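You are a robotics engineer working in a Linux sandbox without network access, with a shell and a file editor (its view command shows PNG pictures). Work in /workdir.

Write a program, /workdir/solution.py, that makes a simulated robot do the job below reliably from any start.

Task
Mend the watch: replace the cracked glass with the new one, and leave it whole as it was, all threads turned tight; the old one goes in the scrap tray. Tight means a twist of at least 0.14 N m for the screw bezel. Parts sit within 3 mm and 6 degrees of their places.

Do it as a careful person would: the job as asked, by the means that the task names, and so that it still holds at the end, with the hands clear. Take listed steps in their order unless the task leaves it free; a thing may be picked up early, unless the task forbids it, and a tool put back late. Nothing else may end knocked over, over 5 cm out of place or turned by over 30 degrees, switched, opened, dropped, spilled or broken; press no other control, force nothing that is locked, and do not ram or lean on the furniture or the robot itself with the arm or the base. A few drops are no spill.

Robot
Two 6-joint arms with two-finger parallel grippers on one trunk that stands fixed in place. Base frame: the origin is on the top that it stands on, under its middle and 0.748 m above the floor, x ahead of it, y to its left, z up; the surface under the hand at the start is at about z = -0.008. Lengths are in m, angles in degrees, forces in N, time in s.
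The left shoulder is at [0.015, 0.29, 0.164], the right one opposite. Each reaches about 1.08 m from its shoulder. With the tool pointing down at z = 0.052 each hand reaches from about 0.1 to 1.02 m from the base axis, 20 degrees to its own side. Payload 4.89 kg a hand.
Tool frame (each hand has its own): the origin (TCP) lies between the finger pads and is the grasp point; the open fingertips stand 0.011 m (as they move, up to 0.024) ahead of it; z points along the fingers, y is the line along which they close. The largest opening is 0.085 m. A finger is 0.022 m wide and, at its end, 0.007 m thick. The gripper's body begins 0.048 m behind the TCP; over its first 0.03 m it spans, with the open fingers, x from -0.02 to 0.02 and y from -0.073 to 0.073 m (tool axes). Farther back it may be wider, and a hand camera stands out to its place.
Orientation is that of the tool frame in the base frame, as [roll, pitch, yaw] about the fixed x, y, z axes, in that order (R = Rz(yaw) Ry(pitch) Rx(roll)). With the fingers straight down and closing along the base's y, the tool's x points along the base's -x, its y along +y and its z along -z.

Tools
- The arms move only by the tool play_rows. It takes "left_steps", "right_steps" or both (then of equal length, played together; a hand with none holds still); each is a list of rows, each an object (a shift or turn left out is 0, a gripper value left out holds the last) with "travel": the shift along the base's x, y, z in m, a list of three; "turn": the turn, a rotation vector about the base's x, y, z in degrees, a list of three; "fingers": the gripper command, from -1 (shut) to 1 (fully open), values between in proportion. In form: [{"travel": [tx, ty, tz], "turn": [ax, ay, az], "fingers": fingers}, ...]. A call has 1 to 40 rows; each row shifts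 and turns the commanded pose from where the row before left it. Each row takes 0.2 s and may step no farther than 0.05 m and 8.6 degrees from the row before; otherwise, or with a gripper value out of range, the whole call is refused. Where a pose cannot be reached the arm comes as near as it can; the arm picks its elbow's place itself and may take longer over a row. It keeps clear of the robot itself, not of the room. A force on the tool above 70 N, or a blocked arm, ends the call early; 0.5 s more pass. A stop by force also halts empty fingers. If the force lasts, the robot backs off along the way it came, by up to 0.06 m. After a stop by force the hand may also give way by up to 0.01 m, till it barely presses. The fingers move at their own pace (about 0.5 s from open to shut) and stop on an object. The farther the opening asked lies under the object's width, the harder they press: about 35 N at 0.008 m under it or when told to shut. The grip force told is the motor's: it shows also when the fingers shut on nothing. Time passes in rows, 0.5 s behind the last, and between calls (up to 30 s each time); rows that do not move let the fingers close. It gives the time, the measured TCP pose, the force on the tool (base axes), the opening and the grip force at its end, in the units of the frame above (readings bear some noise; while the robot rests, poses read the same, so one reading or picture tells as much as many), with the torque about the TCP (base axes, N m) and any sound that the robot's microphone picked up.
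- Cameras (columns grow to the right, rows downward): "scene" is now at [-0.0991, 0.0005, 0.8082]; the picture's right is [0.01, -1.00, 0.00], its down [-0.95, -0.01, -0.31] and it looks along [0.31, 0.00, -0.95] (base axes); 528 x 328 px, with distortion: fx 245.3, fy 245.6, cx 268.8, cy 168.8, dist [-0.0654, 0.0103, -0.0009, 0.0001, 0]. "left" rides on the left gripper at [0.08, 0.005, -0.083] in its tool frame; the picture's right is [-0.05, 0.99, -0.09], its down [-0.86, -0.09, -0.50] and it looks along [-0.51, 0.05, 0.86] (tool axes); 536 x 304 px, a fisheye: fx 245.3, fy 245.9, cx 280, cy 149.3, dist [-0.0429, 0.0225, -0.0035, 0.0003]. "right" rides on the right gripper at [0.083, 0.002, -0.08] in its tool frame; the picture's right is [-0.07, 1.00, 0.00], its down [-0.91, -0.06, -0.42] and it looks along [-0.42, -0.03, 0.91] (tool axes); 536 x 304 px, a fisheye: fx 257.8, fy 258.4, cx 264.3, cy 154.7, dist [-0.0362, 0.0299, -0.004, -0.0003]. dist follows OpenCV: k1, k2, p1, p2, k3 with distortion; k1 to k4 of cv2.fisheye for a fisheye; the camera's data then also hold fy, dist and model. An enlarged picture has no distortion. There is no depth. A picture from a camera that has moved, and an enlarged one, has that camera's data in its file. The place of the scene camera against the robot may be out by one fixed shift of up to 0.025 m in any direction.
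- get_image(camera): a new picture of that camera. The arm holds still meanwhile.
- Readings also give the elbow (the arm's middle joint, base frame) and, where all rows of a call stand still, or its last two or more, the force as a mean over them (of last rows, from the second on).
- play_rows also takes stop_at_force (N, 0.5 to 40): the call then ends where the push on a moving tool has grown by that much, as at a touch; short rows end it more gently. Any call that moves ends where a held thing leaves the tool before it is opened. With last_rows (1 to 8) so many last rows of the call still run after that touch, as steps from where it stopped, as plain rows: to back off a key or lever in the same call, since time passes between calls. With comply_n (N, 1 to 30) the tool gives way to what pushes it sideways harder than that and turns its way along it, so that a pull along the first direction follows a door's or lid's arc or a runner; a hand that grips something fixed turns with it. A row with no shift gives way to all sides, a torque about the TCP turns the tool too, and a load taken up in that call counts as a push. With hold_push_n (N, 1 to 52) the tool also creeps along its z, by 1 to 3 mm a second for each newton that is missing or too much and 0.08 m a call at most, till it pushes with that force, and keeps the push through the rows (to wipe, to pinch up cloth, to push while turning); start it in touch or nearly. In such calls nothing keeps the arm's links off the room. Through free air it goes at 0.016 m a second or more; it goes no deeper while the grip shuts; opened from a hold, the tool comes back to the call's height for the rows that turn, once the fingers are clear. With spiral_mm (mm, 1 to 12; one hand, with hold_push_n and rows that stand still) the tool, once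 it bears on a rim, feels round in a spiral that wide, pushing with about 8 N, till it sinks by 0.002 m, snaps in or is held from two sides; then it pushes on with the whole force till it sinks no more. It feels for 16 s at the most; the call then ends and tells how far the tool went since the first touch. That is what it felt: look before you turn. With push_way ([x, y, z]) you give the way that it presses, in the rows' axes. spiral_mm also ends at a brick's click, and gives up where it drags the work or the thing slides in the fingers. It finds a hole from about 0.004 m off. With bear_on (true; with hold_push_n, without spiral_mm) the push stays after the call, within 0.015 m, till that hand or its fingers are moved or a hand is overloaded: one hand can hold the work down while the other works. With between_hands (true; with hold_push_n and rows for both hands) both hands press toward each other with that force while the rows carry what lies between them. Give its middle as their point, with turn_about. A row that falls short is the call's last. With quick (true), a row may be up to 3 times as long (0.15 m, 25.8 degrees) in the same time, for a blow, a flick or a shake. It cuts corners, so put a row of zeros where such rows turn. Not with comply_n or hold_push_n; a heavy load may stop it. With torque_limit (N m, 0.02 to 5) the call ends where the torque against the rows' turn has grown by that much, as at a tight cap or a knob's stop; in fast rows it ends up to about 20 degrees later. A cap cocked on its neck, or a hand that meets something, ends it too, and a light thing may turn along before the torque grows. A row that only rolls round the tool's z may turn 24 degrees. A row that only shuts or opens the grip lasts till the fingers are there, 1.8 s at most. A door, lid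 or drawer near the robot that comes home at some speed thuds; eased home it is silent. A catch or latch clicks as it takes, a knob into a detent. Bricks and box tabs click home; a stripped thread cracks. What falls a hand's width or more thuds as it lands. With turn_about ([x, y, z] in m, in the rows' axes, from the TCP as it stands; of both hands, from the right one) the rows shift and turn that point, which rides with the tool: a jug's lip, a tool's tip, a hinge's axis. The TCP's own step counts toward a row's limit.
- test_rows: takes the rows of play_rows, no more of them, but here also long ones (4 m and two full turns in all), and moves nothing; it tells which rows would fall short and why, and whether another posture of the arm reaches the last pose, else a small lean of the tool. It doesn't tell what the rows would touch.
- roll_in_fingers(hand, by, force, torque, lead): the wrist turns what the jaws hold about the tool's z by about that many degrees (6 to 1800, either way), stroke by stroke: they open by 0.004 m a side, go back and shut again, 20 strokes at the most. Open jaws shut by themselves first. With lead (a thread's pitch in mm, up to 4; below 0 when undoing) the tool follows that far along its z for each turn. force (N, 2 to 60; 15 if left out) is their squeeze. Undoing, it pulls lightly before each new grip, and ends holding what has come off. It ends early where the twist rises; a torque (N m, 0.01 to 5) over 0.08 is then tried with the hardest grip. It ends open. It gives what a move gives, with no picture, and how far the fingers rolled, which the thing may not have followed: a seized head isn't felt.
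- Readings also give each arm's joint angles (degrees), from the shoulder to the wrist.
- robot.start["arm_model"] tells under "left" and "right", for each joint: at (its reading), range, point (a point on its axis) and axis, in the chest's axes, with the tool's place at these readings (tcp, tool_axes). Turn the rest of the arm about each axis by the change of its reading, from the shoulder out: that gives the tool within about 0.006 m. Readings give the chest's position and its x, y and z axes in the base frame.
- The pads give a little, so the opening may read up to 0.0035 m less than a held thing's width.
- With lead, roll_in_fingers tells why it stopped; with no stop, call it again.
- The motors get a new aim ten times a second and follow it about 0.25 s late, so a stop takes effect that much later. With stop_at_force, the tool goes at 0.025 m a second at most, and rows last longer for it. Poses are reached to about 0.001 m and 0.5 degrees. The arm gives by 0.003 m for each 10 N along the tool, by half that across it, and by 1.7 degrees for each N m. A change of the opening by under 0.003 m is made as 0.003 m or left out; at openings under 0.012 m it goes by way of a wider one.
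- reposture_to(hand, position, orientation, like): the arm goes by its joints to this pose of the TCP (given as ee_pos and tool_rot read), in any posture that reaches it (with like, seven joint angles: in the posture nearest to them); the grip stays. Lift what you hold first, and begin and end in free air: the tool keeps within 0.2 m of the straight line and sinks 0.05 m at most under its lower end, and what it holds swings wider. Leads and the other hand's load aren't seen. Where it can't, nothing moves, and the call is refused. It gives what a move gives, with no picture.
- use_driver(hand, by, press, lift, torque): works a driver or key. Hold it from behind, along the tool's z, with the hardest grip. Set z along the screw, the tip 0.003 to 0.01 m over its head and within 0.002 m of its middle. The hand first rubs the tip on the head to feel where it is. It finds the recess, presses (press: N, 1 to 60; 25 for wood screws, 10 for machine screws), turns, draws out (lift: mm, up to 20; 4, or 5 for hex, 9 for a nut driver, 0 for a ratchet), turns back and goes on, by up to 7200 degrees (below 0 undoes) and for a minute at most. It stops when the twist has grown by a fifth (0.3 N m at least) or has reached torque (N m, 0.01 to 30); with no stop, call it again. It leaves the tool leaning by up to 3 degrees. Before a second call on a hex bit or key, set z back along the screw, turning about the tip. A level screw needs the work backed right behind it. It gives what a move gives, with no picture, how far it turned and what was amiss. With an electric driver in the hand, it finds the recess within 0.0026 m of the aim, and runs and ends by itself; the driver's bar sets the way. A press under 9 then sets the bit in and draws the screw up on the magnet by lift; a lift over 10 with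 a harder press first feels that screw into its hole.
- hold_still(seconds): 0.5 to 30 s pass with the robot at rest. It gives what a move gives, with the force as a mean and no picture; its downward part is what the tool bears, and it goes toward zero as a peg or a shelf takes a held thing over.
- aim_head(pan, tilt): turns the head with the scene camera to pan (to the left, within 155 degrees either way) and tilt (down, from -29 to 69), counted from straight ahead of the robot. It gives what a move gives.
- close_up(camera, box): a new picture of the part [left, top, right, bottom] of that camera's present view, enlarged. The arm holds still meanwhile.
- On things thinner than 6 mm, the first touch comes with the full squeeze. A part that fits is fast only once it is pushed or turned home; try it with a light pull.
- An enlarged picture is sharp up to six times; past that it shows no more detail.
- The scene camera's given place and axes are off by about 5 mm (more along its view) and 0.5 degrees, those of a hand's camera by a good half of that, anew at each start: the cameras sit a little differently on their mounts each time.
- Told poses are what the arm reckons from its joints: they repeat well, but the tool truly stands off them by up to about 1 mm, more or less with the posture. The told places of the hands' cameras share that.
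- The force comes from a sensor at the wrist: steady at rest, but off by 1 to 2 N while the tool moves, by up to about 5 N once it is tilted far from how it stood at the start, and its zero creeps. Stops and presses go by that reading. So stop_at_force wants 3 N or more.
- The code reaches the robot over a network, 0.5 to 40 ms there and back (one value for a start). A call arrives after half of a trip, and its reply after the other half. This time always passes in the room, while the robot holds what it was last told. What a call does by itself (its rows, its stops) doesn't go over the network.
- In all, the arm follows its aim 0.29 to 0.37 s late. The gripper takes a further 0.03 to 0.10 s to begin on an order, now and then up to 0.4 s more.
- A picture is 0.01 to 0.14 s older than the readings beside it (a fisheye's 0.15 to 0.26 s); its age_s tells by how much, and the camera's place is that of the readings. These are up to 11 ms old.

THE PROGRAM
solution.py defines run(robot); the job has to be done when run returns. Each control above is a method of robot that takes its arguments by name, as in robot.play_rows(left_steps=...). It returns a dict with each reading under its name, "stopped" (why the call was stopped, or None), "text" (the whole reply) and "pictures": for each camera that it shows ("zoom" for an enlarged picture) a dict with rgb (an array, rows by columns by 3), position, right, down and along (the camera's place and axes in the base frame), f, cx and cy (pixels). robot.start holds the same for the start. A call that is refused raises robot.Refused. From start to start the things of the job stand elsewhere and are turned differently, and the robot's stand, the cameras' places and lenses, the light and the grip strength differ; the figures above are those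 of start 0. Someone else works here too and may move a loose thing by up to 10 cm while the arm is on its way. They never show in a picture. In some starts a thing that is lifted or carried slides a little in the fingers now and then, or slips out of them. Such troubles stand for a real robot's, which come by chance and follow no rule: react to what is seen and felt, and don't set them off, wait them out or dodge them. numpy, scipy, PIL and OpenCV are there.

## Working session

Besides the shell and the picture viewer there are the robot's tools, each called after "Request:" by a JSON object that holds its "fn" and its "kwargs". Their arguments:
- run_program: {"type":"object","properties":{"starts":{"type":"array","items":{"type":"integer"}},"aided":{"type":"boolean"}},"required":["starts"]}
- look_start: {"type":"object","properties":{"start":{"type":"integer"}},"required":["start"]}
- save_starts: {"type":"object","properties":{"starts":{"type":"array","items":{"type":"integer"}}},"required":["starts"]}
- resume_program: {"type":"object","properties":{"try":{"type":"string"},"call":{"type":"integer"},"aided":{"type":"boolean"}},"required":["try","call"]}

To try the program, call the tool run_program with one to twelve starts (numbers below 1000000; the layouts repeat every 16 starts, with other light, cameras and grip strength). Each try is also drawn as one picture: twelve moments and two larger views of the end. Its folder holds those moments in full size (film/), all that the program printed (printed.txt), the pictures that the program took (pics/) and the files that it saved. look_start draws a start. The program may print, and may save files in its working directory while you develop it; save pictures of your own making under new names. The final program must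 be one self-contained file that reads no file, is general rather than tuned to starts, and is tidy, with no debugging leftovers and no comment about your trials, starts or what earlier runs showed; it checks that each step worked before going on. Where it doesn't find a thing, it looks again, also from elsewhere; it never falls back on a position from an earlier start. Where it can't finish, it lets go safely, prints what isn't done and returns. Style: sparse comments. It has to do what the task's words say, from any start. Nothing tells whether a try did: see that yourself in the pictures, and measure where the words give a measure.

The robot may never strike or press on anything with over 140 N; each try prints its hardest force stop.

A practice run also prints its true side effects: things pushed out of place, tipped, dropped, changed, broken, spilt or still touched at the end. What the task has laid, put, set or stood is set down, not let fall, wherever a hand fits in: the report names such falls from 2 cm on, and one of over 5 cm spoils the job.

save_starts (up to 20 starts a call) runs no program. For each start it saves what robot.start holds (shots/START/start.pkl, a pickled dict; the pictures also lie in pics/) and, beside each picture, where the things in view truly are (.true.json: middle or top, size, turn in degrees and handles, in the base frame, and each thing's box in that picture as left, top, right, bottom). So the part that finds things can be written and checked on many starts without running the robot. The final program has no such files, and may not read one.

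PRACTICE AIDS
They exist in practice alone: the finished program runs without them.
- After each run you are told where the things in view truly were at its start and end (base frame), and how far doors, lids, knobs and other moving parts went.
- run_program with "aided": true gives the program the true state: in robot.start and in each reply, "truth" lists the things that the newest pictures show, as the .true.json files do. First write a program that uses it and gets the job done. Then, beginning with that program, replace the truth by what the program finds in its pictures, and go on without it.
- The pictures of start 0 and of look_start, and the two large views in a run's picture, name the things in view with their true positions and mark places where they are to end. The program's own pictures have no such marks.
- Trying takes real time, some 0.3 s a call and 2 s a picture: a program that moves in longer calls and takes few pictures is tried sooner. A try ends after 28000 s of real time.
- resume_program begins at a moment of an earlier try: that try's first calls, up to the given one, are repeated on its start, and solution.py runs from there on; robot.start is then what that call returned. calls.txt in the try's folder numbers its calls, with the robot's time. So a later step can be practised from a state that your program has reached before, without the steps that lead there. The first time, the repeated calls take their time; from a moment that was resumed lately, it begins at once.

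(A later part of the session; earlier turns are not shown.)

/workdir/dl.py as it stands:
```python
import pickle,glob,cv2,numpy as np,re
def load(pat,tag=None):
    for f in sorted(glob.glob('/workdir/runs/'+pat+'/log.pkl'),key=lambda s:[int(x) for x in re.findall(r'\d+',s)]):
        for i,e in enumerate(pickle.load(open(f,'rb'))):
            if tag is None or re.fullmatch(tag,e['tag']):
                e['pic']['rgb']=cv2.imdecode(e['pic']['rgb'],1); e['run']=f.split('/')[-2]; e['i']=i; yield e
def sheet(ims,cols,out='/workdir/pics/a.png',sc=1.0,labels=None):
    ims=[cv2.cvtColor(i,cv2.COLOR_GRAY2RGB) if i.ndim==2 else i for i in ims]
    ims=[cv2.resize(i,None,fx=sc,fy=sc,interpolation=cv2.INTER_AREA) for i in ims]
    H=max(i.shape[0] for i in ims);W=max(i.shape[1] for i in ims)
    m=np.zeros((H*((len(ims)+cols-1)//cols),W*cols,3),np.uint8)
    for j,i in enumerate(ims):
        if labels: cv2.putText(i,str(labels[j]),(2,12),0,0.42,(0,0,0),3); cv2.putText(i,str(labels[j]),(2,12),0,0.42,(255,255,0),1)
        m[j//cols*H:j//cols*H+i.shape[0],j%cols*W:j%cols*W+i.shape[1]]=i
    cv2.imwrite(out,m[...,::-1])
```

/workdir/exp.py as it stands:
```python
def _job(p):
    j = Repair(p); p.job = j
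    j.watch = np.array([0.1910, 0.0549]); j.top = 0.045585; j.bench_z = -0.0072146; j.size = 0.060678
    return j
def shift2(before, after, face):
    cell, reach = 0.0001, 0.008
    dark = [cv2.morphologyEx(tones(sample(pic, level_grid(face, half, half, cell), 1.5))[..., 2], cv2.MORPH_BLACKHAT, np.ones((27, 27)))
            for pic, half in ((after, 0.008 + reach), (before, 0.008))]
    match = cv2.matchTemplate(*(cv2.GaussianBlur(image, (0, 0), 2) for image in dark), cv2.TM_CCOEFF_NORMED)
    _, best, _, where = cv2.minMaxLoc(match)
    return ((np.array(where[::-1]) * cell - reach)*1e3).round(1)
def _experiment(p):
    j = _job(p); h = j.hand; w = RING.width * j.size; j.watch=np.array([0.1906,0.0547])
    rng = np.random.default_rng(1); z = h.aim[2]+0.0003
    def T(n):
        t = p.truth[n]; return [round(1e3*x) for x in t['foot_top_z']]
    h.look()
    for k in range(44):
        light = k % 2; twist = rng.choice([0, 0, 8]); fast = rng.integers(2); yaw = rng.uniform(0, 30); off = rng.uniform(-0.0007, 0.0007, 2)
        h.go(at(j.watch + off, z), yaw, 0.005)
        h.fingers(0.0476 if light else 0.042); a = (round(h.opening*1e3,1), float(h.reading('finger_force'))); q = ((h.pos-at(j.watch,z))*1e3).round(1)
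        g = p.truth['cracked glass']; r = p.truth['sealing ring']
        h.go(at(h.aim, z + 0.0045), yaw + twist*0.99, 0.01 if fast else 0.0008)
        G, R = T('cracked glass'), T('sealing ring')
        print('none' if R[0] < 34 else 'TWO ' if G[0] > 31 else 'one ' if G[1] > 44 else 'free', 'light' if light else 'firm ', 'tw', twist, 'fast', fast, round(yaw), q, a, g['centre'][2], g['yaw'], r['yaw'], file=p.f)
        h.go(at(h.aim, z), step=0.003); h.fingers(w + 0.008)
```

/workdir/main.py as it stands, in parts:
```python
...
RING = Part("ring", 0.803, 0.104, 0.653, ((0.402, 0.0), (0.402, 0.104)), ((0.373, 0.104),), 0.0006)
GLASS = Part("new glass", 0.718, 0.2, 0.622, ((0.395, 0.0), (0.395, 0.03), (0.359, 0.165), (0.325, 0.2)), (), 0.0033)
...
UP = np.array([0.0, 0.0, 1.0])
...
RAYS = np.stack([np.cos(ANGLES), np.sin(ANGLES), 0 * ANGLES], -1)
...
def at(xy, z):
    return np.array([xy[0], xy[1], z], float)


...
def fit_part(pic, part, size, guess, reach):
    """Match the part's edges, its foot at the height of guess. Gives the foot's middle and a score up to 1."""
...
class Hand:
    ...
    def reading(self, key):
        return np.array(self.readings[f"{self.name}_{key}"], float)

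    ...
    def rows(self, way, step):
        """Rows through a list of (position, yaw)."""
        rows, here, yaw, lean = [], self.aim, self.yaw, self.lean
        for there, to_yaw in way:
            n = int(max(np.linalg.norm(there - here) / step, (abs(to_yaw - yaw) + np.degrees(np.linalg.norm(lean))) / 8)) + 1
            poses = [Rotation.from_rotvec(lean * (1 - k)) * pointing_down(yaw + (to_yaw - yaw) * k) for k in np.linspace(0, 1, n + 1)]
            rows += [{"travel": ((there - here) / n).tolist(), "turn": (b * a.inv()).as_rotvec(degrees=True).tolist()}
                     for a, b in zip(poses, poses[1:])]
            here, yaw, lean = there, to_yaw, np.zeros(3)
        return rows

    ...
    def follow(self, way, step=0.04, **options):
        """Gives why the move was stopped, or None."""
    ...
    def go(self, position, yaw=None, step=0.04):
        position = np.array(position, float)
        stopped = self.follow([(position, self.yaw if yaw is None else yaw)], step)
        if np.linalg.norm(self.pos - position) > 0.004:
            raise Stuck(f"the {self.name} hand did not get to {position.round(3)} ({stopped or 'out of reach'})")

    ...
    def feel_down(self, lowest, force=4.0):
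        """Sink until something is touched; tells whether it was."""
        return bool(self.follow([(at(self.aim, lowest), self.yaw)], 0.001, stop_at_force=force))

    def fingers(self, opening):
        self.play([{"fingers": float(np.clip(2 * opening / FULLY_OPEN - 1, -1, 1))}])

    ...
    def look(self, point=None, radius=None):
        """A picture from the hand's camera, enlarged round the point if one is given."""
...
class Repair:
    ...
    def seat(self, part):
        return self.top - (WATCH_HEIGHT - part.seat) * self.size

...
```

```bash
cd /workdir; grep -E "^(none|TWO|one|free)" runs/027_start4/trace.txt
```

```text
TWO  firm  tw 0 fast 1 29 [-0.5  0.2  0.4] (48.0, 23.7) 0.036 -95.0 -95.0
TWO  light tw 0 fast 0 13 [0.3 0.3 0.2] (48.9, 3.7) 0.036 -95.0 -95.0
TWO  firm  tw 0 fast 1 1 [ 0.4 -0.1  0.3] (48.4, 23.2) 0.036 -95.0 -95.0
TWO  light tw 8 fast 0 24 [-0.3  0.1 -0.2] (48.4, 2.4) 0.036 -95.0 -96.0
TWO  firm  tw 8 fast 0 12 [-0.2 -0.1  0.2] (48.0, 23.4) 0.036 -88.0 -88.0
TWO  light tw 0 fast 1 8 [-0.4  0.5 -0.5] (48.9, 5.0) 0.036 -81.0 -81.0
TWO  firm  tw 8 fast 1 22 [-0.1 -0.4 -0.3] (48.0, 23.2) 0.036 -80.0 -80.0
TWO  light tw 8 fast 0 29 [-0.1 -0.4 -0.5] (48.0, 2.2) 0.036 -72.0 -72.0
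TWO  firm  tw 0 fast 1 23 [ 0.1  0.7 -0.1] (48.9, 23.3) 0.036 -64.0 -64.0
TWO  light tw 0 fast 0 16 [-0.1 -0.4  0.1] (48.0, 1.1) 0.036 -64.0 -64.0
TWO  firm  tw 0 fast 1 26 [-0.1 -0.6 -0.3] (48.9, 23.7) 0.036 -64.0 -64.0
TWO  light tw 0 fast 1 15 [ 0.   0.8 -0.6] (48.0, 0.3) 0.036 -64.0 -64.0
TWO  firm  tw 0 fast 0 25 [ 0.  -0.3  0.1] (48.9, 23.7) 0.037 -63.0 -63.0
TWO  light tw 8 fast 0 24 [-0.1 -1.2 -0.1] (48.9, 3.0) 0.036 -63.0 -63.0
TWO  firm  tw 0 fast 1 26 [ 0.2 -0.5 -0.5] (48.4, 23.6) 0.036 -55.0 -56.0
TWO  light tw 0 fast 0 0 [ 0.3  0.3 -0.4] (48.0, 2.0) 0.036 -55.0 -56.0
TWO  firm  tw 0 fast 1 8 [-0.3 -0.2 -0.4] (48.9, 23.6) 0.036 -55.0 -55.0
TWO  light tw 8 fast 1 29 [-0.1 -0.1 -0.3] (48.9, 2.5) 0.036 -55.0 -55.0
TWO  firm  tw 0 fast 1 13 [ 0.6 -1.4 -0.5] (48.4, 23.3) 0.036 -47.0 -46.0
TWO  light tw 0 fast 1 28 [ 0.8 -0.1 -0.3] (48.4, 3.2) 0.036 -47.0 -47.0
TWO  firm  tw 0 fast 1 7 [ 0.6 -1.2 -0.1] (48.4, 23.7) 0.036 -47.0 -47.0
TWO  light tw 8 fast 1 2 [ 0.8 -1.1 -0.1] (48.9, 4.3) 0.036 -47.0 -47.0
TWO  firm  tw 0 fast 0 10 [ 0.8 -1.1  0.3] (48.9, 23.6) 0.036 -39.0 -39.0
TWO  light tw 0 fast 0 0 [ 0.1 -1.2  0. ] (48.9, 2.4) 0.036 -39.0 -39.0
TWO  firm  tw 0 fast 0 19 [ 0.1 -0.5 -0.1] (48.4, 23.5) 0.036 -39.0 -39.0
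TWO  light tw 0 fast 1 13 [ 1.2 -0.7 -0.2] (48.4, 4.1) 0.036 -39.0 -39.0
TWO  firm  tw 0 fast 1 10 [ 0.5 -0.8 -0.3] (48.9, 24.0) 0.036 -39.0 -39.0
TWO  light tw 8 fast 1 7 [ 0.5 -1.  -0.4] (48.9, 3.3) 0.036 -40.0 -40.0
TWO  firm  tw 8 fast 0 23 [ 0.5 -0.7 -0.2] (48.0, 22.9) 0.036 -32.0 -32.0
one  light tw 0 fast 0 13 [ 0.6 -0.8 -0.3] (48.4, 2.9) 0.036 -24.0 -24.0
TWO  firm  tw 0 fast 1 25 [ 0.7 -0.9 -0.5] (48.9, 23.6) 0.036 -24.0 -24.0
TWO  light tw 0 fast 0 11 [-0.4 -1.1 -0.7] (48.0, 1.1) 0.036 -24.0 -24.0
TWO  firm  tw 0 fast 0 9 [ 1.  -0.4 -0.9] (48.0, 23.1) 0.036 -24.0 -24.0
TWO  light tw 0 fast 1 23 [ 1.1 -0.4 -0.8] (48.9, 4.9) 0.036 -24.0 -24.0
TWO  firm  tw 8 fast 1 28 [ 1.1 -0.7 -0.7] (48.4, 23.2) 0.036 -24.0 -24.0
one  light tw 0 fast 0 15 [ 0.2 -1.3 -1. ] (48.4, 2.5) 0.036 -16.0 -16.0
TWO  firm  tw 8 fast 1 24 [ 0.3 -0.1 -0.9] (48.9, 23.5) 0.036 -16.0 -16.0
TWO  light tw 8 fast 1 4 [ 1.5 -0.9 -0.9] (48.0, 1.1) 0.036 -8.0 -8.0
TWO  firm  tw 8 fast 0 25 [-0.2 -0.9 -0.7] (48.9, 23.4) 0.036 0.0 0.0
TWO  light tw 8 fast 0 12 [ 0.  -0.2 -0.7] (48.9, 3.1) 0.036 8.0 8.0
TWO  firm  tw 0 fast 0 29 [ 0.5 -0.2 -0.8] (48.4, 23.5) 0.036 16.0 16.0
TWO  light tw 0 fast 1 9 [ 0.7 -0.4 -1.3] (48.4, 3.3) 0.036 16.0 16.0
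TWO  firm  tw 8 fast 0 30 [ 1.5 -1.1 -1.7] (48.0, 23.5) 0.036 17.0 17.0
TWO  light tw 8 fast 1 11 [ 1.2 -0.9 -1.7] (48.4, 2.1) 0.036 25.0 25.0
```

```bash
cd /workdir && sed -n 12,75p runs/024_start4/trace.txt | cut -c1-120; ls runs/026_start4 runs/026_start4/pics | head -30
```

```text
7  play  t211 l [192.0, 54.6, 54.1] [-179.9, -0.1, 0.2] F [0.1, 0.4, 0.6] Tz 0.01 op 60.3 0.0  
8  play  t212 l [192.0, 54.6, 54.0] [-179.9, -0.1, 0.2] F [0.1, 0.6, 0.4] Tz 0.0 op 49.6 0.1  
9  play  t213 l [192.0, 54.5, 59.0] [-179.9, -0.1, 0.2] F [-0.2, 0.6, -0.1] Tz -0.01 op 49.6 0.1  
10  play  t214 l [192.1, 54.6, 54.2] [-179.9, -0.1, 0.2] F [-0.3, 0.5, 0.4] Tz 0.0 op 49.6 0.2  
11  play  t215 l [192.1, 54.6, 54.1] [-179.9, -0.1, 0.2] F [-0.4, 0.5, 0.4] Tz 0.01 op 56.4 0.0  
12  play  t216 l [192.1, 54.6, 54.1] [-179.9, -0.1, 0.2] F [-0.2, 0.4, 0.4] Tz 0.01 op 56.4 0.0  
13  play  t217 l [192.2, 54.6, 54.1] [-179.9, -0.1, 0.2] F [-0.5, 0.6, 0.3] Tz 0.01 op 48.9 0.2  
        > cracked glass [191, 55, 36] 0 -95.0
14  play  t218 l [192.1, 54.6, 58.7] [-179.9, -0.1, 0.2] F [0.2, 0.4, -0.2] Tz -0.01 op 48.9 0.3  
        > sealing ring [191, 55, 40] 0 -95.0
        > cracked glass [191, 55, 41] 0 -95.0
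15  play  t220 l [192.1, 54.5, 54.6] [-179.9, -0.1, 0.2] F [0.1, 0.9, 0.3] Tz 0.0 op 48.9 0.2  
        > sealing ring [191, 55, 36] 0 -95.0
        > cracked glass [191, 55, 37] 0 -95.0
16  play  t221 l [192.2, 54.5, 54.6] [-179.9, -0.1, 0.2] F [0.1, 0.8, 0.5] Tz 0.01 op 56.8 0.0  
        > sealing ring [191, 55, 35] 0 -96.0
17  play  t222 l [192.1, 54.5, 54.6] [-179.9, -0.1, 0.2] F [0.1, 0.7, 0.5] Tz 0.01 op 56.8 0.1  
18  play  t223 l [192.1, 54.5, 54.6] [-179.9, -0.1, 0.2] F [0.1, 0.7, 0.5] Tz 0.0 op 48.9 0.0  
        > cracked glass [191, 55, 36] 0 -96.0
19  play  t224 l [192.2, 54.5, 58.7] [-179.9, -0.1, 0.2] F [0.1, 0.5, -0.1] Tz -0.02 op 48.9 0.0  
        > cracked glass [191, 55, 37] 0 -96.0
20  play  t225 l [191.5, 54.3, 54.4] [-179.9, -0.1, 0.3] F [0.1, 0.2, 0.2] Tz 0.01 op 48.9 0.0  
        > cracked glass [191, 55, 36] 0 -96.0
21  play  t226 l [191.4, 54.3, 54.3] [-179.9, -0.1, 0.3] F [-0.2, 0.2, 0.2] Tz 0.0 op 56.8 0.1  
        > cracked glass [191, 55, 37] 0 -96.0
22  play  t227 l [191.4, 54.3, 54.4] [-179.9, -0.1, 0.3] F [-0.2, 0.2, 0.3] Tz 0.0 op 56.8 0.1  
23  play  t228 l [191.4, 54.3, 54.3] [-179.9, -0.1, 0.3] F [-0.3, 0.3, 0.4] Tz 0.01 op 48.9 2.7  
        > cracked glass [191, 55, 36] 0 -96.0
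24  play  t229 l [191.5, 54.3, 59.0] [-179.9, -0.1, 0.3] F [-0.5, 0.3, 0.4] Tz -0.03 op 48.9 3.1  
        > sealing ring [191, 55, 40] 0 -96.0
        > cracked glass [191, 55, 37] 0 -96.0
25  play  t231 l [191.4, 54.2, 54.3] [-179.9, -0.1, 0.2] F [-0.1, 0.9, 1.6] Tz 0.01 op 48.9 3.0  
        > sealing ring [191, 54, 35] 0 -96.0
        > cracked glass [191, 55, 36] 0 -96.0
26  play  t231 l [191.4, 54.2, 54.2] [-179.9, -0.1, 0.3] F [0.1, 0.5, 0.5] Tz 0.01 op 56.4 0.1  
        > sealing ring [191, 55, 35] 0 -96.0
        > cracked glass [191, 55, 37] 0 -96.0
27  play  t232 l [191.4, 54.2, 54.2] [-179.9, -0.1, 0.3] F [0.0, 0.6, 0.7] Tz 0.01 op 56.4 0.0  
28  play  t233 l [191.4, 54.2, 54.2] [-179.9, -0.1, 0.3] F [0.0, 0.4, 0.7] Tz 0.01 op 48.9 3.7  
        > sealing ring [191, 54, 35] 0 -96.0
        > cracked glass [191, 55, 36] 0 -96.0
29  play  t235 l [191.5, 54.2, 58.7] [-179.9, -0.1, 0.3] F [0.0, 0.3, 0.0] Tz -0.02 op 48.9 3.3  
        > sealing ring [191, 54, 40] 0 -96.0
        > cracked glass [191, 55, 37] 0 -96.0
30  play  t236 l [191.4, 54.2, 54.6] [-179.9, -0.1, 0.3] F [0.4, 0.6, 0.2] Tz 0.01 op 48.9 3.7  
        > sealing ring [191, 54, 36] 0 -96.0
31  play  t237 l [191.4, 54.2, 54.5] [-179.9, -0.1, 0.3] F [0.7, 0.4, 0.3] Tz 0.01 op 57.3 0.0  
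        > sealing ring [191, 54, 35] 0 -96.0
32  play  t238 l [191.5, 54.2, 54.5] [-179.9, -0.1, 15.2] F [-0.2, 0.2, 0.4] Tz 0.01 op 57.3 0.0  
33  play  t239 l [191.5, 54.2, 54.4] [-179.9, -0.1, 15.2] F [-0.3, 0.1, 0.3] Tz 0.0 op 49.1 0.1  
34  play  t240 l [191.4, 54.0, 58.4] [-179.9, -0.1, 15.2] F [-0.3, 0.2, 0.2] Tz -0.02 op 49.1 0.1  
35  play  t242 l [191.8, 53.9, 54.7] [-179.9, -0.1, 15.2] F [-0.4, 0.5, 0.2] Tz 0.0 op 49.1 0.2  
36  play  t243 l [191.8, 53.9, 54.7] [-179.9, -0.1, 15.2] F [-0.1, 0.5, 0.4] Tz 0.0 op 57.3 0.1  
37  play  t244 l [191.8, 53.9, 54.7] [-179.9, -0.1, 15.2] F [-0.2, 0.5, 0.3] Tz -0.01 op 57.3 0.0  
38  play  t245 l [191.8, 53.9, 54.6] [-179.9, -0.1, 15.2] F [-0.2, 0.5, 0.3] Tz -0.01 op 48.9 1.5  
        > cracked glass [191, 55, 36] 0 -96.0
39  play  t246 l [191.8, 54.5, 59.1] [-179.9, -0.1, 15.2] F [0.0, 0.2, -0.1] Tz -0.01 op 48.9 1.3  
        > sealing ring [191, 55, 40] 0 -96.0
        > cracked glass [191, 55, 37] 0 -96.0
40  play  t247 l [191.8, 54.6, 54.3] [-179.9, -0.1, 15.2] F [-0.3, 0.7, 0.3] Tz 0.01 op 48.9 1.7  
        > sealing ring [191, 55, 35] 0 -96.0
        > cracked glass [191, 55, 36] 0 -96.0
41  play  t248 l [191.8, 54.6, 54.3] [-179.9, -0.1, 15.2] F [-0.2, 0.5, 0.5] Tz 0.01 op 56.8 0.0  
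        > cracked glass [191, 55, 37] 0 -96.0
runs/026_start4:
calls.txt
film
film.png
log.pkl
pics
printed.txt
solution.py
trace.txt

runs/026_start4/pics:
126_left.json
126_left.png
127_zoom.json
127_zoom.png
130_zoom.json
130_zoom.png
134_zoom.json
134_zoom.png
138_zoom.json
138_zoom.png
141_zoom.json
141_zoom.png
144_zoom.json
144_zoom.png
147_zoom.json
147_zoom.png
150_zoom.json
150_zoom.png
153_zoom.json
```

```bash
cd /workdir && python -c "
from dl import *
E=list(load('026_*','.*zoom'))
sheet([e['pic']['rgb'][20:420] for e in (E[1],E[2])],2,'pics/a.png',1.5)
"
```

```text
(no output)
```

View /workdir/pics/a.png

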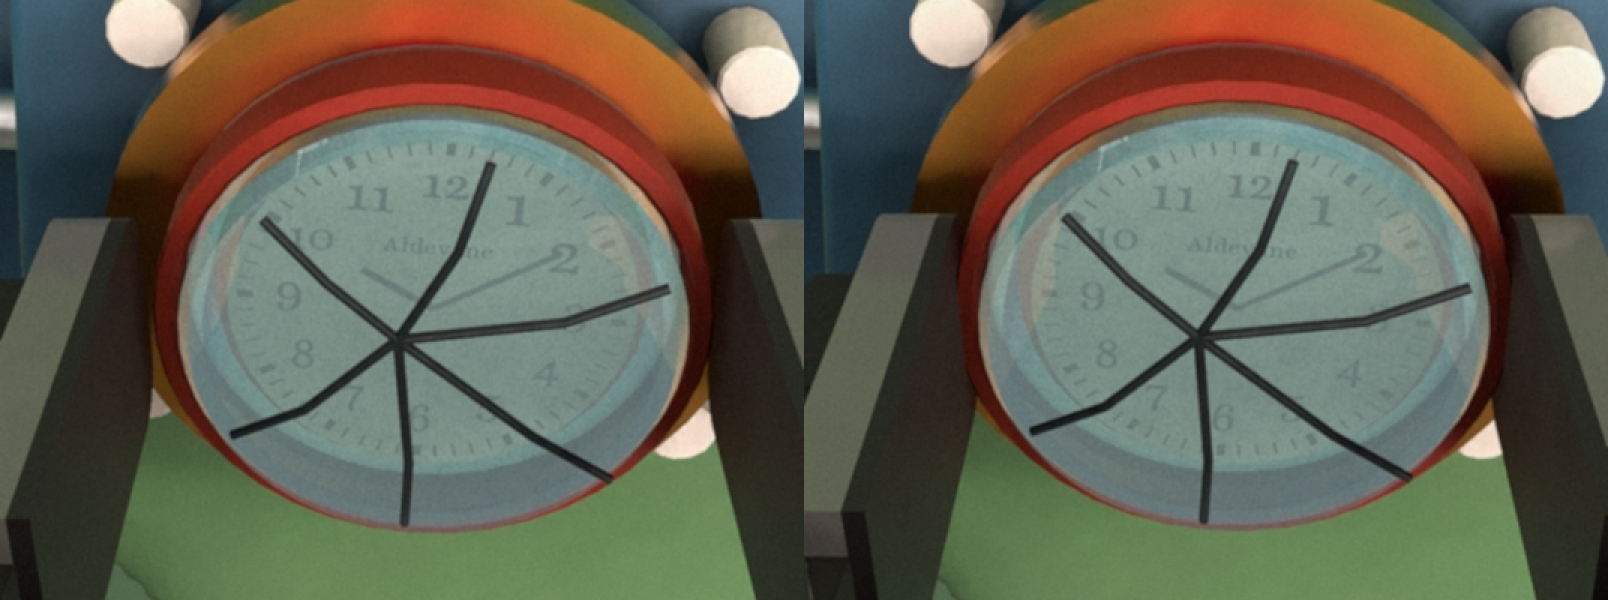

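```bash
cd /workdir && python - <<'EOF'
s=open('main.py').read()
s=s.replace('''            rows += [{"travel": ((there - here) / n).tolist(), "turn": (b * a.inv()).as_rotvec(degrees=True).tolist()}
                     for a, b in zip(poses, poses[1:])]
''','''            shifts = np.diff(np.linspace(here, there, n + 1).round(4), axis=0)
            rows += [{"travel": shift.tolist(), "turn": (b * a.inv()).as_rotvec(degrees=True).tolist()}
                     for shift, a, b in zip(shifts, poses, poses[1:])]
''')
s=s.replace('''        if np.linalg.norm(self.pos - position) > 0.004:''','''        self.aim = self.pos + np.clip(self.aim - self.pos, -0.0007, 0.0007)
        if np.linalg.norm(self.pos - position) > 0.004:''')
open('main.py','w').write(s)
s=open('exp.py').read()
s=s[:s.index("def _experiment")]+'''def _experiment(p):
    j = _job(p); h = j.hand; w = RING.width * j.size; j.watch=np.array([0.1906,0.0547])
    z = h.aim[2]+0.0003
    def T(n):
        t = p.truth[n]; return [round(1e3*x) for x in t['foot_top_z']]
    def state():
        h.go(at(j.watch, z + 0.0045), step=0.002)
        G, R = T('cracked glass'), T('sealing ring')
        return 'none' if R[0] < 34 else 'TWO ' if G[0] > 31 else 'one ' if G[1] > 44 else 'free'
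    h.look(); c = at(j.watch, z)
    h.go(c); h.fingers(0.040)
    D = [np.array(d) for d in ([0,1,0],[0,-1,0],[1,0,0],[-1,0,0])]
    M = {'A': [(q, 0) for d in D for q in (0.3*UP, 4*d+0.3*UP, 4*d+1.8*UP, 1.8*UP)],
         'B': [(q, 0) for d in D for q in (UP, 4*d+UP, 4*d+UP, UP)],
         'C': [(UP,0)] + [(4*r+UP, 0) for r in [*RAYS[::9], RAYS[0]]] + [(UP,0)],
         'E': [q for d in D[:2] for q in ((UP,0), (3.5*d+UP,0), (3.5*d+UP,7), (3.5*d+UP,7),(UP,7))],
         'F': [(q, 0) for d in D[:2] for q in (UP, 6*d+UP, 6*d+UP, UP)]}
    for k in range(3):
      for m in M:
        h.go(c + 0.001*UP, 0); h.feel_down(z - 0.003, 3.5); s0 = state()
        h.go(c + 0.001*UP, step=0.002)
        h.follow([(c + q/1e3, y) for q, y in M[m]], 0.0021)
        print(m, s0, '->', state(), ((h.pos-c)*1e3).round(1), T('sealing ring'), p.truth['sealing ring']['yaw'], p.truth['cracked glass']['yaw'], h.opening)
'''
open('exp.py','w').write(s)
EOF
cat main.py devtail.py exp.py > solution.py
```

```text
(no output)
```

Request:
{"fn": "resume_program", "kwargs": {"try": "025_start4", "call": 103, "aided": true}}

```text
start 4: the program ran to its end; ended at 373 s after 94 calls; force stops 0; side effects: hunter seal is still touched; picture: runs/028_start4/film.png
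truly, at the start (base frame, m): new glass middle [0.21, 0.168, -0.001], turned -158.0 degrees; sealing ring middle [0.191, 0.055, 0.035], turned -95.0 degrees; watch lid middle [0.191, 0.055, 0.038], turned -95.0 degrees; cracked glass middle [0.191, 0.055, 0.037], turned -95.0 degrees; scrap tray top [0.167, -0.139, -0.003], turned 146.0 degrees; leaflet middle [0.452, -0.083, 0.136], turned -81.0 degrees
truly, at the end (base frame, m): new glass middle [0.21, 0.168, -0.001], turned -158.0 degrees; sealing ring middle [0.191, 0.055, 0.04], turned -96.0 degrees; screw bezel middle [0.095, 0.119, -0.002], turned 82.0 degrees; watch lid middle [0.262, -0.063, 0.0], turned -96.0 degrees; cracked glass middle [0.191, 0.055, 0.041], turned -96.0 degrees; scrap tray top [0.167, -0.139, -0.003], turned 146.0 degrees; scrap tray middle [0.167, -0.139, 0.002], turned 146.0 degrees; leaflet middle [0.452, -0.083, 0.136], turned -81.0 degrees; lens rest middle [0.297, -1.005, 0.002], turned -95.0 degrees; white frame middle [0.19, -0.995, 0.013], turned -95.0 degrees
A TWO  -> TWO  [-0.3 -0.1  4.1] [36, 43] -95.0 -95.0 0.0489
B TWO  -> TWO  [-0.6  0.2  4.3] [36, 43] -96.0 -96.0 0.0489
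C TWO  -> TWO  [0.2 0.1 4.6] [36, 43] -96.0 -96.0 0.0489
E TWO  -> TWO  [0.2 0.1 4.5] [37, 43] -88.0 -88.0 0.0489
F TWO  -> TWO  [-0.3  0.2  4.6] [37, 43] -95.0 -95.0 0.0489
A TWO  -> TWO  [-0.3 -0.2  4.6] [37, 43] -96.0 -96.0 0.0489
B TWO  -> TWO  [0.3 0.2 4.4] [36, 43] -95.0 -95.0 0.0489
C TWO  -> TWO  [0.5 0.3 4.4] [36, 43] -95.0 -95.0 0.0489
E TWO  -> TWO  [0.  0.4 4.2] [36, 43] -89.0 -89.0 0.0489
F TWO  -> TWO  [-0.6 -0.4  4.5] [36, 43] -96.0 -96.0 0.0489
A TWO  -> TWO  [0.  0.1 4.1] [36, 43] -96.0 -96.0 0.0489
B TWO  -> TWO  [-0.7  0.   4.9] [37, 44] -96.0 -96.0 0.0489
C TWO  -> TWO  [0.3 0.8 4.2] [36, 43] -96.0 -96.0 0.0489
E TWO  -> TWO  [-0.2 -0.7  4.6] [37, 43] -89.0 -89.0 0.0489
F TWO  -> TWO  [ 0.3 -0.1  4.7] [36, 43] -96.0 -96.0 0.0489
```

```bash
cd /workdir && for k in 014 017; do echo == $k; cut -c1-150 runs/${k}_start4/printed.txt | sed 's/0\.0//g; s/, /,/g' ; done; sed -n '/^def run/,$p' runs/017_start4/solution.py
```

```text
== 014
grip [ 0.   0.3 -0.5] [-0.3,,0.6] 489 [([0,0,0],-96.0,0),([0,0,-1],-95.0,0)]
wedge [-0.1 -0.9 -0.5] [-0.4,0.1,0.7] 489 [([0,-1,0],-96.0,0),([0,-1,-1],-96.0,0)]
up   [-0.2  0.3  1.6] [-0.1,0.1,-0.2] 489 [([0,0,2],-96.0,0),([0,0,0],-96.0,2)]
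 +   [0.  1.3 1.6] [-0.5,0.5,0.1] 489 [([0,1,2],-96.0,0),([0,1,0],-95.0,2)]
 -   [-0.4 -0.6  1.4] [-0.4,0.8,] 489 [([0,-1,2],-96.0,0),([0,-1,0],-96.0,2)]
 0   [-0.1  0.2  1.3] [0.1,0.2,-0.4] 489 [([0,0,2],-96.0,0),([0,0,0],-95.0,2)]
up   [-0.2  0.4  3.4] [-0.1,0.1,-0.6] 489 [([0,0,4],-96.0,0),([0,0,1],-96.0,5)]
 +   [-0.3  1.2  3.4] [0.2,0.3,-0.4] 489 [([0,1,4],-96.0,0),([0,0,1],-95.0,5)]
 -   [-0.1 -0.8  3.2] [0.1,0.5,] 489 [([0,-1,4],-96.0,0),([0,-1,1],-97.0,4)]
 0   [-0.1  0.3  3.2] [,0.4,-0.1] 489 [([0,0,4],-96.0,0),([0,0,1],-95.0,4)]
up   [-0.1  0.3  5.3] [-0.4,0.4,0.3] 489 [([0,0,6],-96.0,0),([0,0,2],-95.0,7)]
 +   [0.  1.3 5.2] [-0.1,0.5,0.5] 489 [([0,1,6],-96.0,0),([0,0,2],-95.0,7)]
 -   [-0.1 -0.9  5.2] [-0.2,0.6,0.1] 489 [([0,-1,6],-96.0,0),([0,-1,2],-97.0,7)]
 0   [0.  0.3 5.1] [-0.2,0.1,] 489 [([0,0,6],-96.0,0),([0,0,2],-96.0,7)]
back [-0.3  0.3 -0.3] [0.1,0.5,0.7] 489 [([0,0,0],-96.0,0),([0,0,-1],-96.0,0)]

grip [ 0.1  0.2 -1.1] [0.4,0.2,0.8] 489 [([0,0,0],-96.0,0),([0,0,-1],-96.0,0)]
wedge [ 0.8 -0.7 -1.1] [-0.3,3.9,1.3] 489 [([0,-1,0],-96.0,0),([1,-1,-1],-96.0,0)]
up   [0.8 0.3 0.7] [-0.3,0.2,0.3] 489 [([0,0,2],-96.0,0),([1,0,1],-96.0,0)]
 +   [1.5 0.2 0.7] [-1.8,-0.1,0.5] 489 [([1,0,2],-96.0,0),([1,0,1],-96.0,0)]
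 -   [-0.4  0.4  0.7] [0.7,0.3,0.1] 489 [([-1,0,2],-96.0,0),([-1,0,1],-96.0,0)]
 0   [0.5 0.3 0.6] [0.1,0.1,] 489 [([0,0,2],-96.0,0),([0,0,1],-96.0,0)]
up   [0.4 0.5 3.3] [0.2,0.3,0.2] 489 [([0,0,5],-96.0,0),([0,0,4],-96.0,0)]
 +   [1.7 0.2 3.3] [-0.3,0.3,0.2] 489 [([1,0,4],-96.0,0),([1,0,4],-96.0,0)]
 -   [-0.3  0.3  3.1] [,,-0.2] 489 [([-1,0,4],-96.0,0),([-1,0,4],-96.0,0)]
 0   [0.8 0.2 2.9] [0.3,0.3,] 489 [([0,0,4],-96.0,0),([0,0,4],-96.0,0)]
up   [0.6 0.3 5. ] [0.3,0.2,-0.6] 489 [([0,0,6],-96.0,0),([0,0,5],-96.0,0)]
 +   [1.7 0.3 4.9] [,-0.1,-0.4] 489 [([1,0,6],-96.0,0),([1,0,5],-96.0,0)]
 -   [-0.2  0.6  4.9] [0.4,,-0.2] 489 [([-1,0,6],-96.0,0),([-1,0,5],-96.0,0)]
 0   [0.9 0.4 4.6] [0.7,0.6,0.1] 489 [([0,0,6],-96.0,0),([0,0,5],-96.0,0)]
back [ 0.8  0.3 -0.6] [-0.1,0.7,0.1] 489 [([0,0,1],-96.0,0),([0,0,0],-96.0,0)]

grip [ 0.1 -0.5 -1.3] [-0.1,0.9,0.4] 484 [([0,-1,0],-96.0,0),([0,0,-1],-96.0,0)]
wedge [-0.1 -1.4 -1.4] [-0.4,1.1,0.3] 484 [([0,-1,0],-96.0,0),([0,-1,-1],-96.0,0)]
up   [-0.2 -0.3  0.6] [-0.2,0.7,0.2] 484 [([0,0,2],-96.0,0),([0,0,0],-96.0,2)]
 +   [0.1 1.3 0.5] [-0.1,0.5,-0.6] 484 [([0,1,2],-96.0,0),([0,0,0],-96.0,0)]
 -   [-0.1 -1.7  0.5] [,0.9,0.7] 484 [([0,-2,2],-96.0,0),([0,-1,0],-96.0,0)]
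 0   [-0.1 -0.7  0.5] [0.1,0.2,0.2] 484 [([0,-1,2],-96.0,0),([0,0,0],-96.0,0)]
up   [0.2 0.3 2.6] [-0.1,0.5,0.2] 484 [([0,0,4],-96.0,0),([0,0,0],-96.0,0)]
 +   [0.2 1.4 2.5] [,0.4,-0.1] 484 [([0,1,4],-96.0,0),([0,0,0],-96.0,0)]
 -   [ 0.  -2.2  2.5] [0.4,0.4,0.3] 484 [([0,-2,4],-96.0,0),([0,-1,0],-96.0,0)]
 0   [0.1 0.1 2.2] [0.2,0.2,0.3] 484 [([0,0,4],-96.0,0),([0,1,0],-96.0,0)]
up   [0.4 0.2 4.4] [0.2,0.1,0.3] 484 [([0,0,6],-96.0,0),([0,1,0],-96.0,0)]
 +   [0.2 1.4 4.5] [,0.2,0.4] 484 [([0,1,6],-96.0,0),([0,1,0],-96.0,0)]
 -   [-0.1 -2.1  4.5] [,0.5,0.2] 484 [([0,-2,6],-96.0,0),([0,-1,0],-96.0,0)]
 0   [0.2 0.4 4.5] [0.3,0.7,-0.3] 484 [([0,0,6],-96.0,0),([0,1,0],-96.0,0)]
back [ 0.1  0.3 -1. ] [-0.2,0.5,0.8] 484 [([0,0,1],-96.0,0),([0,1,0],-96.0,0)]

grip [-0.9 -0.6  0.1] [,0.5,0.5] 484 [([-1,1,1],-98.0,1),([0,0,0],-97.0,0)]
wedge [-0.9 -1.4 -0.1] [0.3,0.8,0.3] 484 [([-1,-1,1],-98.0,1),([0,0,0],-97.0,0)]
up   [-0.9 -0.4  2. ] [-0.1,0.5,0.2] 484 [([-1,0,3],-98.0,1),([0,0,0],-97.0,0)]
 +   [ 1.3 -0.5  1.9] [-0.4,0.6,0.2] 484 [([1,0,3],-98.0,1),([0,0,0],-97.0,0)]
 -   [-1.  -0.4  1.9] [2.6,0.6,-0.2] 484 [([-1,0,3],-98.0,1),([-1,0,0],-97.0,0)]
 0   [-0.2 -0.5  2. ] [0.2,0.8,] 484 [([-1,0,3],-98.0,1),([-1,0,0],-97.0,0)]
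up   [-0.4 -0.3  4. ] [-0.1,0.1,0.1] 484 [([-1,0,5],-98.0,1),([-1,0,0],-97.0,0)]
 +   [ 0.9 -0.5  3.9] [-0.1,0.4,0.4] 484 [([1,0,5],-98.0,1),([0,0,0],-97.0,0)]
 -   [-1.2 -0.6  3.9] [3.5,0.3,-0.8] 484 [([-1,0,5],-98.0,1),([-1,0,0],-97.0,0)]
 0   [-0.2 -0.6  4. ] [0.6,0.6,] 484 [([-1,0,5],-98.0,1),([-1,0,0],-97.0,0)]
up   [-0.3 -0.4  5.8] [,0.3,] 484 [([0,0,7],-98.0,1),([-1,0,0],-97.0,0)]
 +   [ 0.9 -0.5  5.8] [,0.6,] 484 [([1,0,7],-98.0,1),([0,0,0],-97.0,0)]
 -   [-1.3 -0.5  6. ] [2.9,0.3,-0.4] 484 [([-1,0,6],-98.0,1),([-1,0,0],-97.0,0)]
 0   [-0.3 -0.5  5.9] [-0.1,0.6,] 484 [([-1,0,6],-98.0,1),([-1,0,0],-97.0,0)]
back [-0.4 -0.8 -0.2] [0.3,0.8,1.8] 484 [([0,0,0],-98.0,1),([0,0,-1],-97.0,0)]

== 017
grip [ 0.   0.3 -0.5] [-0.3,,0.6] 489 [([0,0,0],-96.0,0),([0,0,-1],-95.0,0)]
up4  [0.  0.1 3.6] [0.1,0.3,0.1] 489 [([0,0,4],-96.0,0),([0,0,1],-96.0,5)]
up1  [-0.1  0.   0.5] [,0.3,-0.3] 489 [([0,0,1],-96.0,0),([0,0,0],-96.0,1)]
  w  [2.2 0.1 0.5] [-2.6,0.1,] 489 [([2,0,1],-96.0,0),([1,0,0],-96.0,0)]
  w  [0.6 2.1 0.7] [0.7,-2.4,-0.2] 489 [([0,2,1],-96.0,0),([0,1,0],-96.0,0)]
  w  [-1.8  0.2  0.7] [3.9,1.0,-0.3] 489 [([-2,0,1],-96.0,0),([-1,0,0],-96.0,0)]
  w  [ 0.1 -1.7  0.6] [-0.2,3.4,0.1] 489 [([0,-2,1],-96.0,0),([0,-1,0],-96.0,0)]
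  w  [0.  0.3 0.4] [0.1,0.2,-0.3] 489 [([0,0,1],-96.0,0),([0,0,0],-96.0,0)]
up4  [0.1 0.1 3.8] [0.1,0.6,-0.2] 489 [([0,0,4],-96.0,0),([0,0,0],-96.0,0)]
back [ 0.1  0.5 -0.4] [0.1,0.1,1.0] 489 [([0,0,0],-96.0,0),([0,0,-1],-96.0,0)]

grip [ 0.   0.5 -0.6] [0.3,0.2,0.4] 484 [([0,0,0],-96.0,0),([0,0,-1],-96.0,0)]
up4  [0.2 0.5 3.7] [-0.3,0.2,-0.3] 484 [([0,0,5],-96.0,0),([0,0,4],-96.0,0)]
up1  [0.2 0.4 0.7] [-0.1,0.3,-0.3] 484 [([0,0,2],-96.0,0),([0,0,1],-96.0,0)]
  w  [1.4 0.1 0.4] [-5.3,0.3,0.4] 484 [([1,0,1],-96.0,0),([1,0,1],-96.0,0)]
  w  [0.7 1.1 0.6] [0.3,-4.3,-0.1] 484 [([0,1,1],-96.0,0),([0,1,1],-96.0,0)]
  w  [-1.3  0.1  0.8] [4.1,0.2,0.1] 484 [([-1,0,2],-96.0,0),([-1,0,1],-95.0,0)]
  w  [-0.2 -0.8  0.6] [-0.1,5.9,0.6] 484 [([-1,-1,1],-96.0,0),([0,-1,0],-95.0,1)]
  w  [0.1 0.1 0.2] [0.3,0.9,0.6] 484 [([0,0,1],-96.0,0),([0,0,0],-95.0,1)]
up4  [0.2 0.2 3.3] [,0.6,-0.3] 484 [([0,0,4],-96.0,0),([0,0,1],-95.0,5)]
back [ 0.4  0.  -0.6] [-0.1,0.3,1.1] 484 [([0,0,0],-96.0,0),([0,0,-1],-95.0,0)]

grip [ 0.1  0.3 -0.6] [,0.1,1.2] 484 [([0,0,0],-96.0,0),([0,0,-1],-95.0,0)]
up4  [0.1 0.2 3.2] [0.2,0.1,0.3] 484 [([0,0,4],-96.0,0),([0,-1,2],-96.0,4)]
up1  [0.1 0.3 0.1] [-0.2,0.2,0.2] 484 [([0,0,1],-96.0,0),([0,-1,0],-96.0,1)]
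  w  [ 2.2 -0.1 -0.1] [-0.3,,0.3] 484 [([2,0,1],-96.0,0),([1,-1,0],-97.0,0)]
  w  [0.2 2.2 0. ] [0.5,-0.9,0.2] 484 [([0,2,1],-96.0,0),([0,1,0],-96.0,0)]
  w  [-1.6  0.4  0.1] [4.5,1.8,] 484 [([-2,0,1],-96.0,0),([-1,0,0],-96.0,0)]
  w  [-0.5 -1.3 -0.2] [0.5,5.8,0.4] 484 [([-1,-2,1],-97.0,0),([0,-1,0],-97.0,0)]
  w  [-0.6 -0.3 -0.2] [-0.4,0.7,-0.1] 484 [([-1,-1,1],-97.0,0),([0,0,0],-96.0,0)]
up4  [-0.6 -0.3  3. ] [,0.5,0.3] 484 [([-1,-1,4],-97.0,0),([0,0,0],-97.0,0)]
back [-0.3 -0.6 -0.8] [0.1,,2.6] 484 [([-1,-1,0],-97.0,0),([0,0,-1],-97.0,0)]

grip [-0.2  0.3 -0.7] [-0.1,0.4,0.7] 484 [([-1,-1,0],-97.0,0),([0,0,-1],-97.0,0)]
up4  [-0.4  0.2  3.7] [-0.3,0.3,] 484 [([-1,-1,4],-97.0,0),([-1,-1,2],-97.0,5)]
up1  [-0.5  0.3  0.4] [0.1,0.6,] 484 [([-1,-1,1],-97.0,0),([0,0,0],-97.0,1)]
  w  [2.2 0.3 0.5] [-2.4,0.8,0.8] 484 [([2,-1,1],-97.0,0),([1,-1,0],-97.0,0)]
  w  [0.4 2.3 0.2] [0.1,-0.3,0.6] 484 [([0,1,1],-97.0,0),([0,1,0],-97.0,0)]
  w  [-1.4  0.3  0.2] [3.9,3.6,0.5] 484 [([-2,-1,1],-97.0,0),([-1,-1,0],-97.0,0)]
  w  [-0.2 -0.9  0.1] [-1.1,7.9,1.6] 484 [([0,-2,1],-97.0,0),([0,-1,0],-97.0,0)]
  w  [-0.1 -0.2  0.1] [,0.7,0.2] 484 [([0,-1,1],-97.0,0),([0,0,0],-97.0,0)]
up4  [-0.1 -0.2  3.3] [,0.3,0.2] 484 [([0,-1,4],-97.0,0),([0,-1,0],-97.0,0)]
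back [ 0.1 -0.4 -0.7] [-0.5,0.1,2.2] 484 [([0,-2,0],-97.0,0),([0,-1,-1],-97.0,0)]

grip [-0.4  0.9 -1.1] [0.2,0.8,0.7] 484 [([0,-1,0],-97.0,0),([0,-1,-1],-97.0,0)]
up4  [-0.1 -0.4  3. ] [0.5,0.8,] 484 [([0,-2,4],-97.0,0),([0,-1,0],-97.0,0)]
back [-0.4  0.  -1. ] [-0.7,0.8,2.9] 484 [([-1,-2,0],-97.0,0),([0,-1,0],-97.0,0)]

grip [ 0.7  0.2 -1.1] [-0.3,0.1,0.4] 484 [([0,-2,0],-97.0,0),([0,-1,-1],-97.0,0)]
up4  [0.5 0.2 2.7] [-0.4,0.6,0.4] 484 [([0,-2,4],-97.0,0),([0,-1,0],-97.0,0)]
back [ 0.8  0.1 -1.1] [-0.1,0.5,0.6] 484 [([0,-2,0],-97.0,0),([0,-1,-1],-97.0,0)]

def run(robot):
    b=B(robot); h='left'; b.quiet=True
    W=np.array([0.191,0.055,0.038]); zt=-0.007; R=90
    def t(tag):
        print(tag,np.round((b.pos(h)-[*W[:2],0.055])*1000,1),b.st['left_force'],b.st['left_opening'],[(np.round((np.array(b.truth[n]['centre'])-[*W[:2],z])*1000).astype(int).tolist(),b.truth[n]['yaw'],b.truth[n]['tilt']) for n,z in (('sealing ring',0.035),('cracked glass',0.0366))])
    b.pic(h)
    for k in range(6):
        b.go(h,[W[0],W[1],0.033+tip(0.049)],R,step=0.01)
        b.grip(h,0.04); t('grip')
        b.rel(h,[0,0,0.004]); t('up4 ')
        if b.truth['cracked glass']['centre'][2]>0.0375:
            b.rel(h,[0,0,-0.003]); t('up1 ')
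            a=0.0025
            for d in ([a,0,0],[-a,a,0],[-a,-a,0],[a,-a,0],[0,a,0]):
                b.rel(h,d); t('  w ')
            b.rel(h,[0,0,0.003]); t('up4 ')
        b.rel(h,[0,0,-0.0045],step=0.001); t('back')
        b.grip(h,0.056); b.rel(h,[0,0,0.01]); print()
```

```bash
cd /workdir && tail -9 runs/015_start4/printed.txt | cut -c1-150; python - <<'EOF'
s=open('exp.py').read()
s=s[:s.index("def _experiment")]+'''def _experiment(p):
    j = _job(p); h = j.hand; w = RING.width * j.size; j.watch=np.array([0.1906,0.0547])
    z = h.aim[2]+0.001
    face = at(j.watch, j.seat(GLASS) + GLASS.height * j.size)
    def T(n):
        t = p.truth[n]; return [round(1e3*x) for x in t['foot_top_z']]
    def state():
        h.go(at(h.aim, z + 0.0045), step=0.002)
        G, R = T('cracked glass'), T('sealing ring')
        return 'none' if R[0] < 34 else 'TWO ' if G[0] > 31 else 'one ' if G[1] > 44 else 'free'
    c = at(j.watch, z); h.go(c); h.fingers(0.056)
    ref = h.look(face, 0.033)
    def show(tag):
        pic = h.look(face, 0.033); g = at(j.watch, j.seat(RING))
        print(tag, 'hand', ((h.pos-c)*1e3).round(1), 'ring', ((fit_part(pic, RING, j.size, g, 0.008)[0]-g)*1e3).round(1)[:2], 'glass', shift2(ref, pic, face), h.reading('force'), p.truth['sealing ring']['centre'], p.truth['cracked glass']['centre'], p.truth['sealing ring']['yaw'], p.truth['cracked glass']['yaw'])
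    def nudges():
        for s in (1, -1):
            h.go(c + [0, s*0.0056, 0], step=0.002); show('nudge')
        h.go(c); show('mid')
    show('start')
    if FIRST: nudges()
    for k in range(2):
        h.fingers(0.042); print(state()); h.go(c, step=0.002); h.fingers(0.056); show('open')
        nudges()
    h.fingers(0.042); print(state())
FIRST = False
'''
open('exp.py','w').write(s)
EOF
cat main.py devtail.py exp.py > solution.py
```

```text
at   [0.1918, 0.0553, 0.0542] [0.0, 0.1, 0.0] 0.0568 0.0 [([0.146, 0.165, 0.005], 24), ([0.19, 0.055, 0.037], 0)]
g47  [0.1918, 0.0553, 0.0541] [-0.2, 0.1, 0.1] 0.0476 0.0 [([0.146, 0.165, 0.005], 24), ([0.19, 0.055, 0.037], 0)]
g36  [0.1909, 0.0552, 0.0545] [0.2, 0.0, 0.4] 0.0435 27.2 [([0.146, 0.165, 0.005], 24), ([0.191, 0.055, 0.037], 0)]
at   [0.1906, 0.0554, 0.0529] [-0.2, 0.7, 0.3] 0.0568 0.0 [([0.146, 0.165, 0.005], 24), ([0.191, 0.055, 0.037], 0)]
g47  [0.1906, 0.0554, 0.0529] [-0.4, 0.7, 0.2] 0.0476 0.1 [([0.146, 0.165, 0.005], 24), ([0.191, 0.055, 0.037], 0)]
g36  [0.1912, 0.0547, 0.0549] [-0.8, 1.1, 6.7] 0.0433 24.1 [([0.146, 0.165, 0.005], 24), ([0.191, 0.054, 0.037], 0)]
at   [0.191, 0.0554, 0.0506] [-0.6, 1.8, 2.8] 0.0568 0.1 [([0.146, 0.165, 0.005], 24), ([0.191, 0.054, 0.037], 0)]
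g47  [0.1916, 0.0553, 0.0521] [1.4, 1.4, 6.2] 0.048 1.5 [([0.146, 0.165, 0.005], 24), ([0.192, 0.054, 0.037], 0)]
g36  [0.1918, 0.0555, 0.0545] [-0.2, 0.1, 0.5] 0.0433 30.8 [([0.146, 0.165, 0.005], 24), ([0.192, 0.055, 0.037], 0)]
```

Request:
{"fn": "resume_program", "kwargs": {"try": "025_start4", "call": 103, "aided": true}}

```text
start 4: the program ran to its end; ended at 248 s after 39 calls; force stops 0; side effects: hunter seal is still touched; picture: runs/029_start4/film.png
truly, at the start (base frame, m): new glass middle [0.21, 0.168, -0.001], turned -158.0 degrees; sealing ring middle [0.191, 0.055, 0.035], turned -95.0 degrees; watch lid middle [0.191, 0.055, 0.038], turned -95.0 degrees; cracked glass middle [0.191, 0.055, 0.037], turned -95.0 degrees; scrap tray top [0.167, -0.139, -0.003], turned 146.0 degrees; leaflet middle [0.452, -0.083, 0.136], turned -81.0 degrees
truly, at the end (base frame, m): new glass middle [0.21, 0.168, -0.001], turned -158.0 degrees; sealing ring middle [0.191, 0.055, 0.04], turned -98.0 degrees; screw bezel middle [0.095, 0.119, -0.002], turned 82.0 degrees; watch lid middle [0.262, -0.063, 0.0], turned -96.0 degrees; cracked glass middle [0.191, 0.054, 0.037], turned -96.0 degrees; scrap tray top [0.167, -0.139, -0.003], turned 146.0 degrees; scrap tray middle [0.167, -0.139, 0.002], turned 146.0 degrees; leaflet middle [0.452, -0.083, 0.136], turned -81.0 degrees; lens rest middle [0.297, -1.005, 0.002], turned -95.0 degrees; white frame middle [0.19, -0.995, 0.013], turned -95.0 degrees
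start hand [0.3 0.  0.1] ring [-1.5 -1. ] glass [0. 0.] [0.  0.6 0.7] [0.191, 0.055, 0.035] [0.191, 0.055, 0.037] -95.0 -95.0
TWO 
open hand [0.3 0.2 0.3] ring [-1.2 -1. ] glass [0.1 0.3] [-0.4  0.7  0.6] [0.191, 0.055, 0.035] [0.191, 0.055, 0.037] -96.0 -96.0
nudge hand [-0.3  4.8  0.5] ring [-1.  -1.5] glass [0.2 1.1] [-0.5 -1.   0.6] [0.191, 0.056, 0.035] [0.191, 0.056, 0.036] -95.0 -95.0
nudge hand [ 0.  -5.4  0.1] ring [-1.2 -2.2] glass [ 0.2 -1.1] [0.4 3.4 0.6] [0.191, 0.054, 0.035] [0.191, 0.054, 0.036] -96.0 -96.0
mid hand [ 0.2 -0.1  0.1] ring [-1.7 -1.9] glass [-0.2 -0.9] [0.5 0.2 0.7] [0.191, 0.054, 0.035] [0.191, 0.054, 0.037] -96.0 -96.0
TWO 
open hand [ 0.  -0.2  0.3] ring [-1.2 -2.9] glass [ 0.1 -0.3] [0.6 0.2 0.3] [0.192, 0.055, 0.035] [0.191, 0.055, 0.037] -97.0 -96.0
nudge hand [0.3 5.5 0.4] ring [-1.  -1.2] glass [0.2 0.9] [-0.1 -0.5  0.8] [0.192, 0.056, 0.035] [0.191, 0.056, 0.036] -97.0 -95.0
nudge hand [-0.3 -5.2 -0.1] ring [-1.2 -2.7] glass [-0.2 -0.8] [-0.2  0.9 -0.1] [0.191, 0.054, 0.035] [0.191, 0.054, 0.037] -97.0 -96.0
mid hand [ 0.  -0.3 -0.3] ring [-1.  -2.4] glass [ 0.1 -0.7] [-0.2  0.5  0.4] [0.191, 0.054, 0.035] [0.191, 0.054, 0.037] -97.0 -96.0
free
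```

```bash
cd /workdir && python - <<'EOF'
s=open('exp.py').read()
s=s[:s.index("    show('start')")]+'''    def roll(push):
        h.go(c + [-0.008, 0, 0], step=0.004)
        h.follow([(c + [-0.008, push, 0], 0)], 0.002); show('press')
        h.follow([(c + [0.008, push, 0], 0)], 0.002); show('rolled')
        h.go(c + [0.008, 0, 0], step=0.004); h.go(c, step=0.004)
    roll(0.0065)
    for k in range(8):
        h.go(c, 13*k); h.fingers(0.042); print(state(), p.truth['sealing ring']['yaw'], p.truth['cracked glass']['yaw']); h.go(c, step=0.002); h.fingers(0.056)
    h.go(c, 0); roll(0.0065)
    for k in range(8):
        h.go(c, 13*k); h.fingers(0.042); print(state(), p.truth['sealing ring']['yaw'], p.truth['cracked glass']['yaw']); h.go(c, step=0.002); h.fingers(0.056)
'''
open('exp.py','w').write(s)
EOF
cat main.py devtail.py exp.py > solution.py
```

```text
(no output)
```

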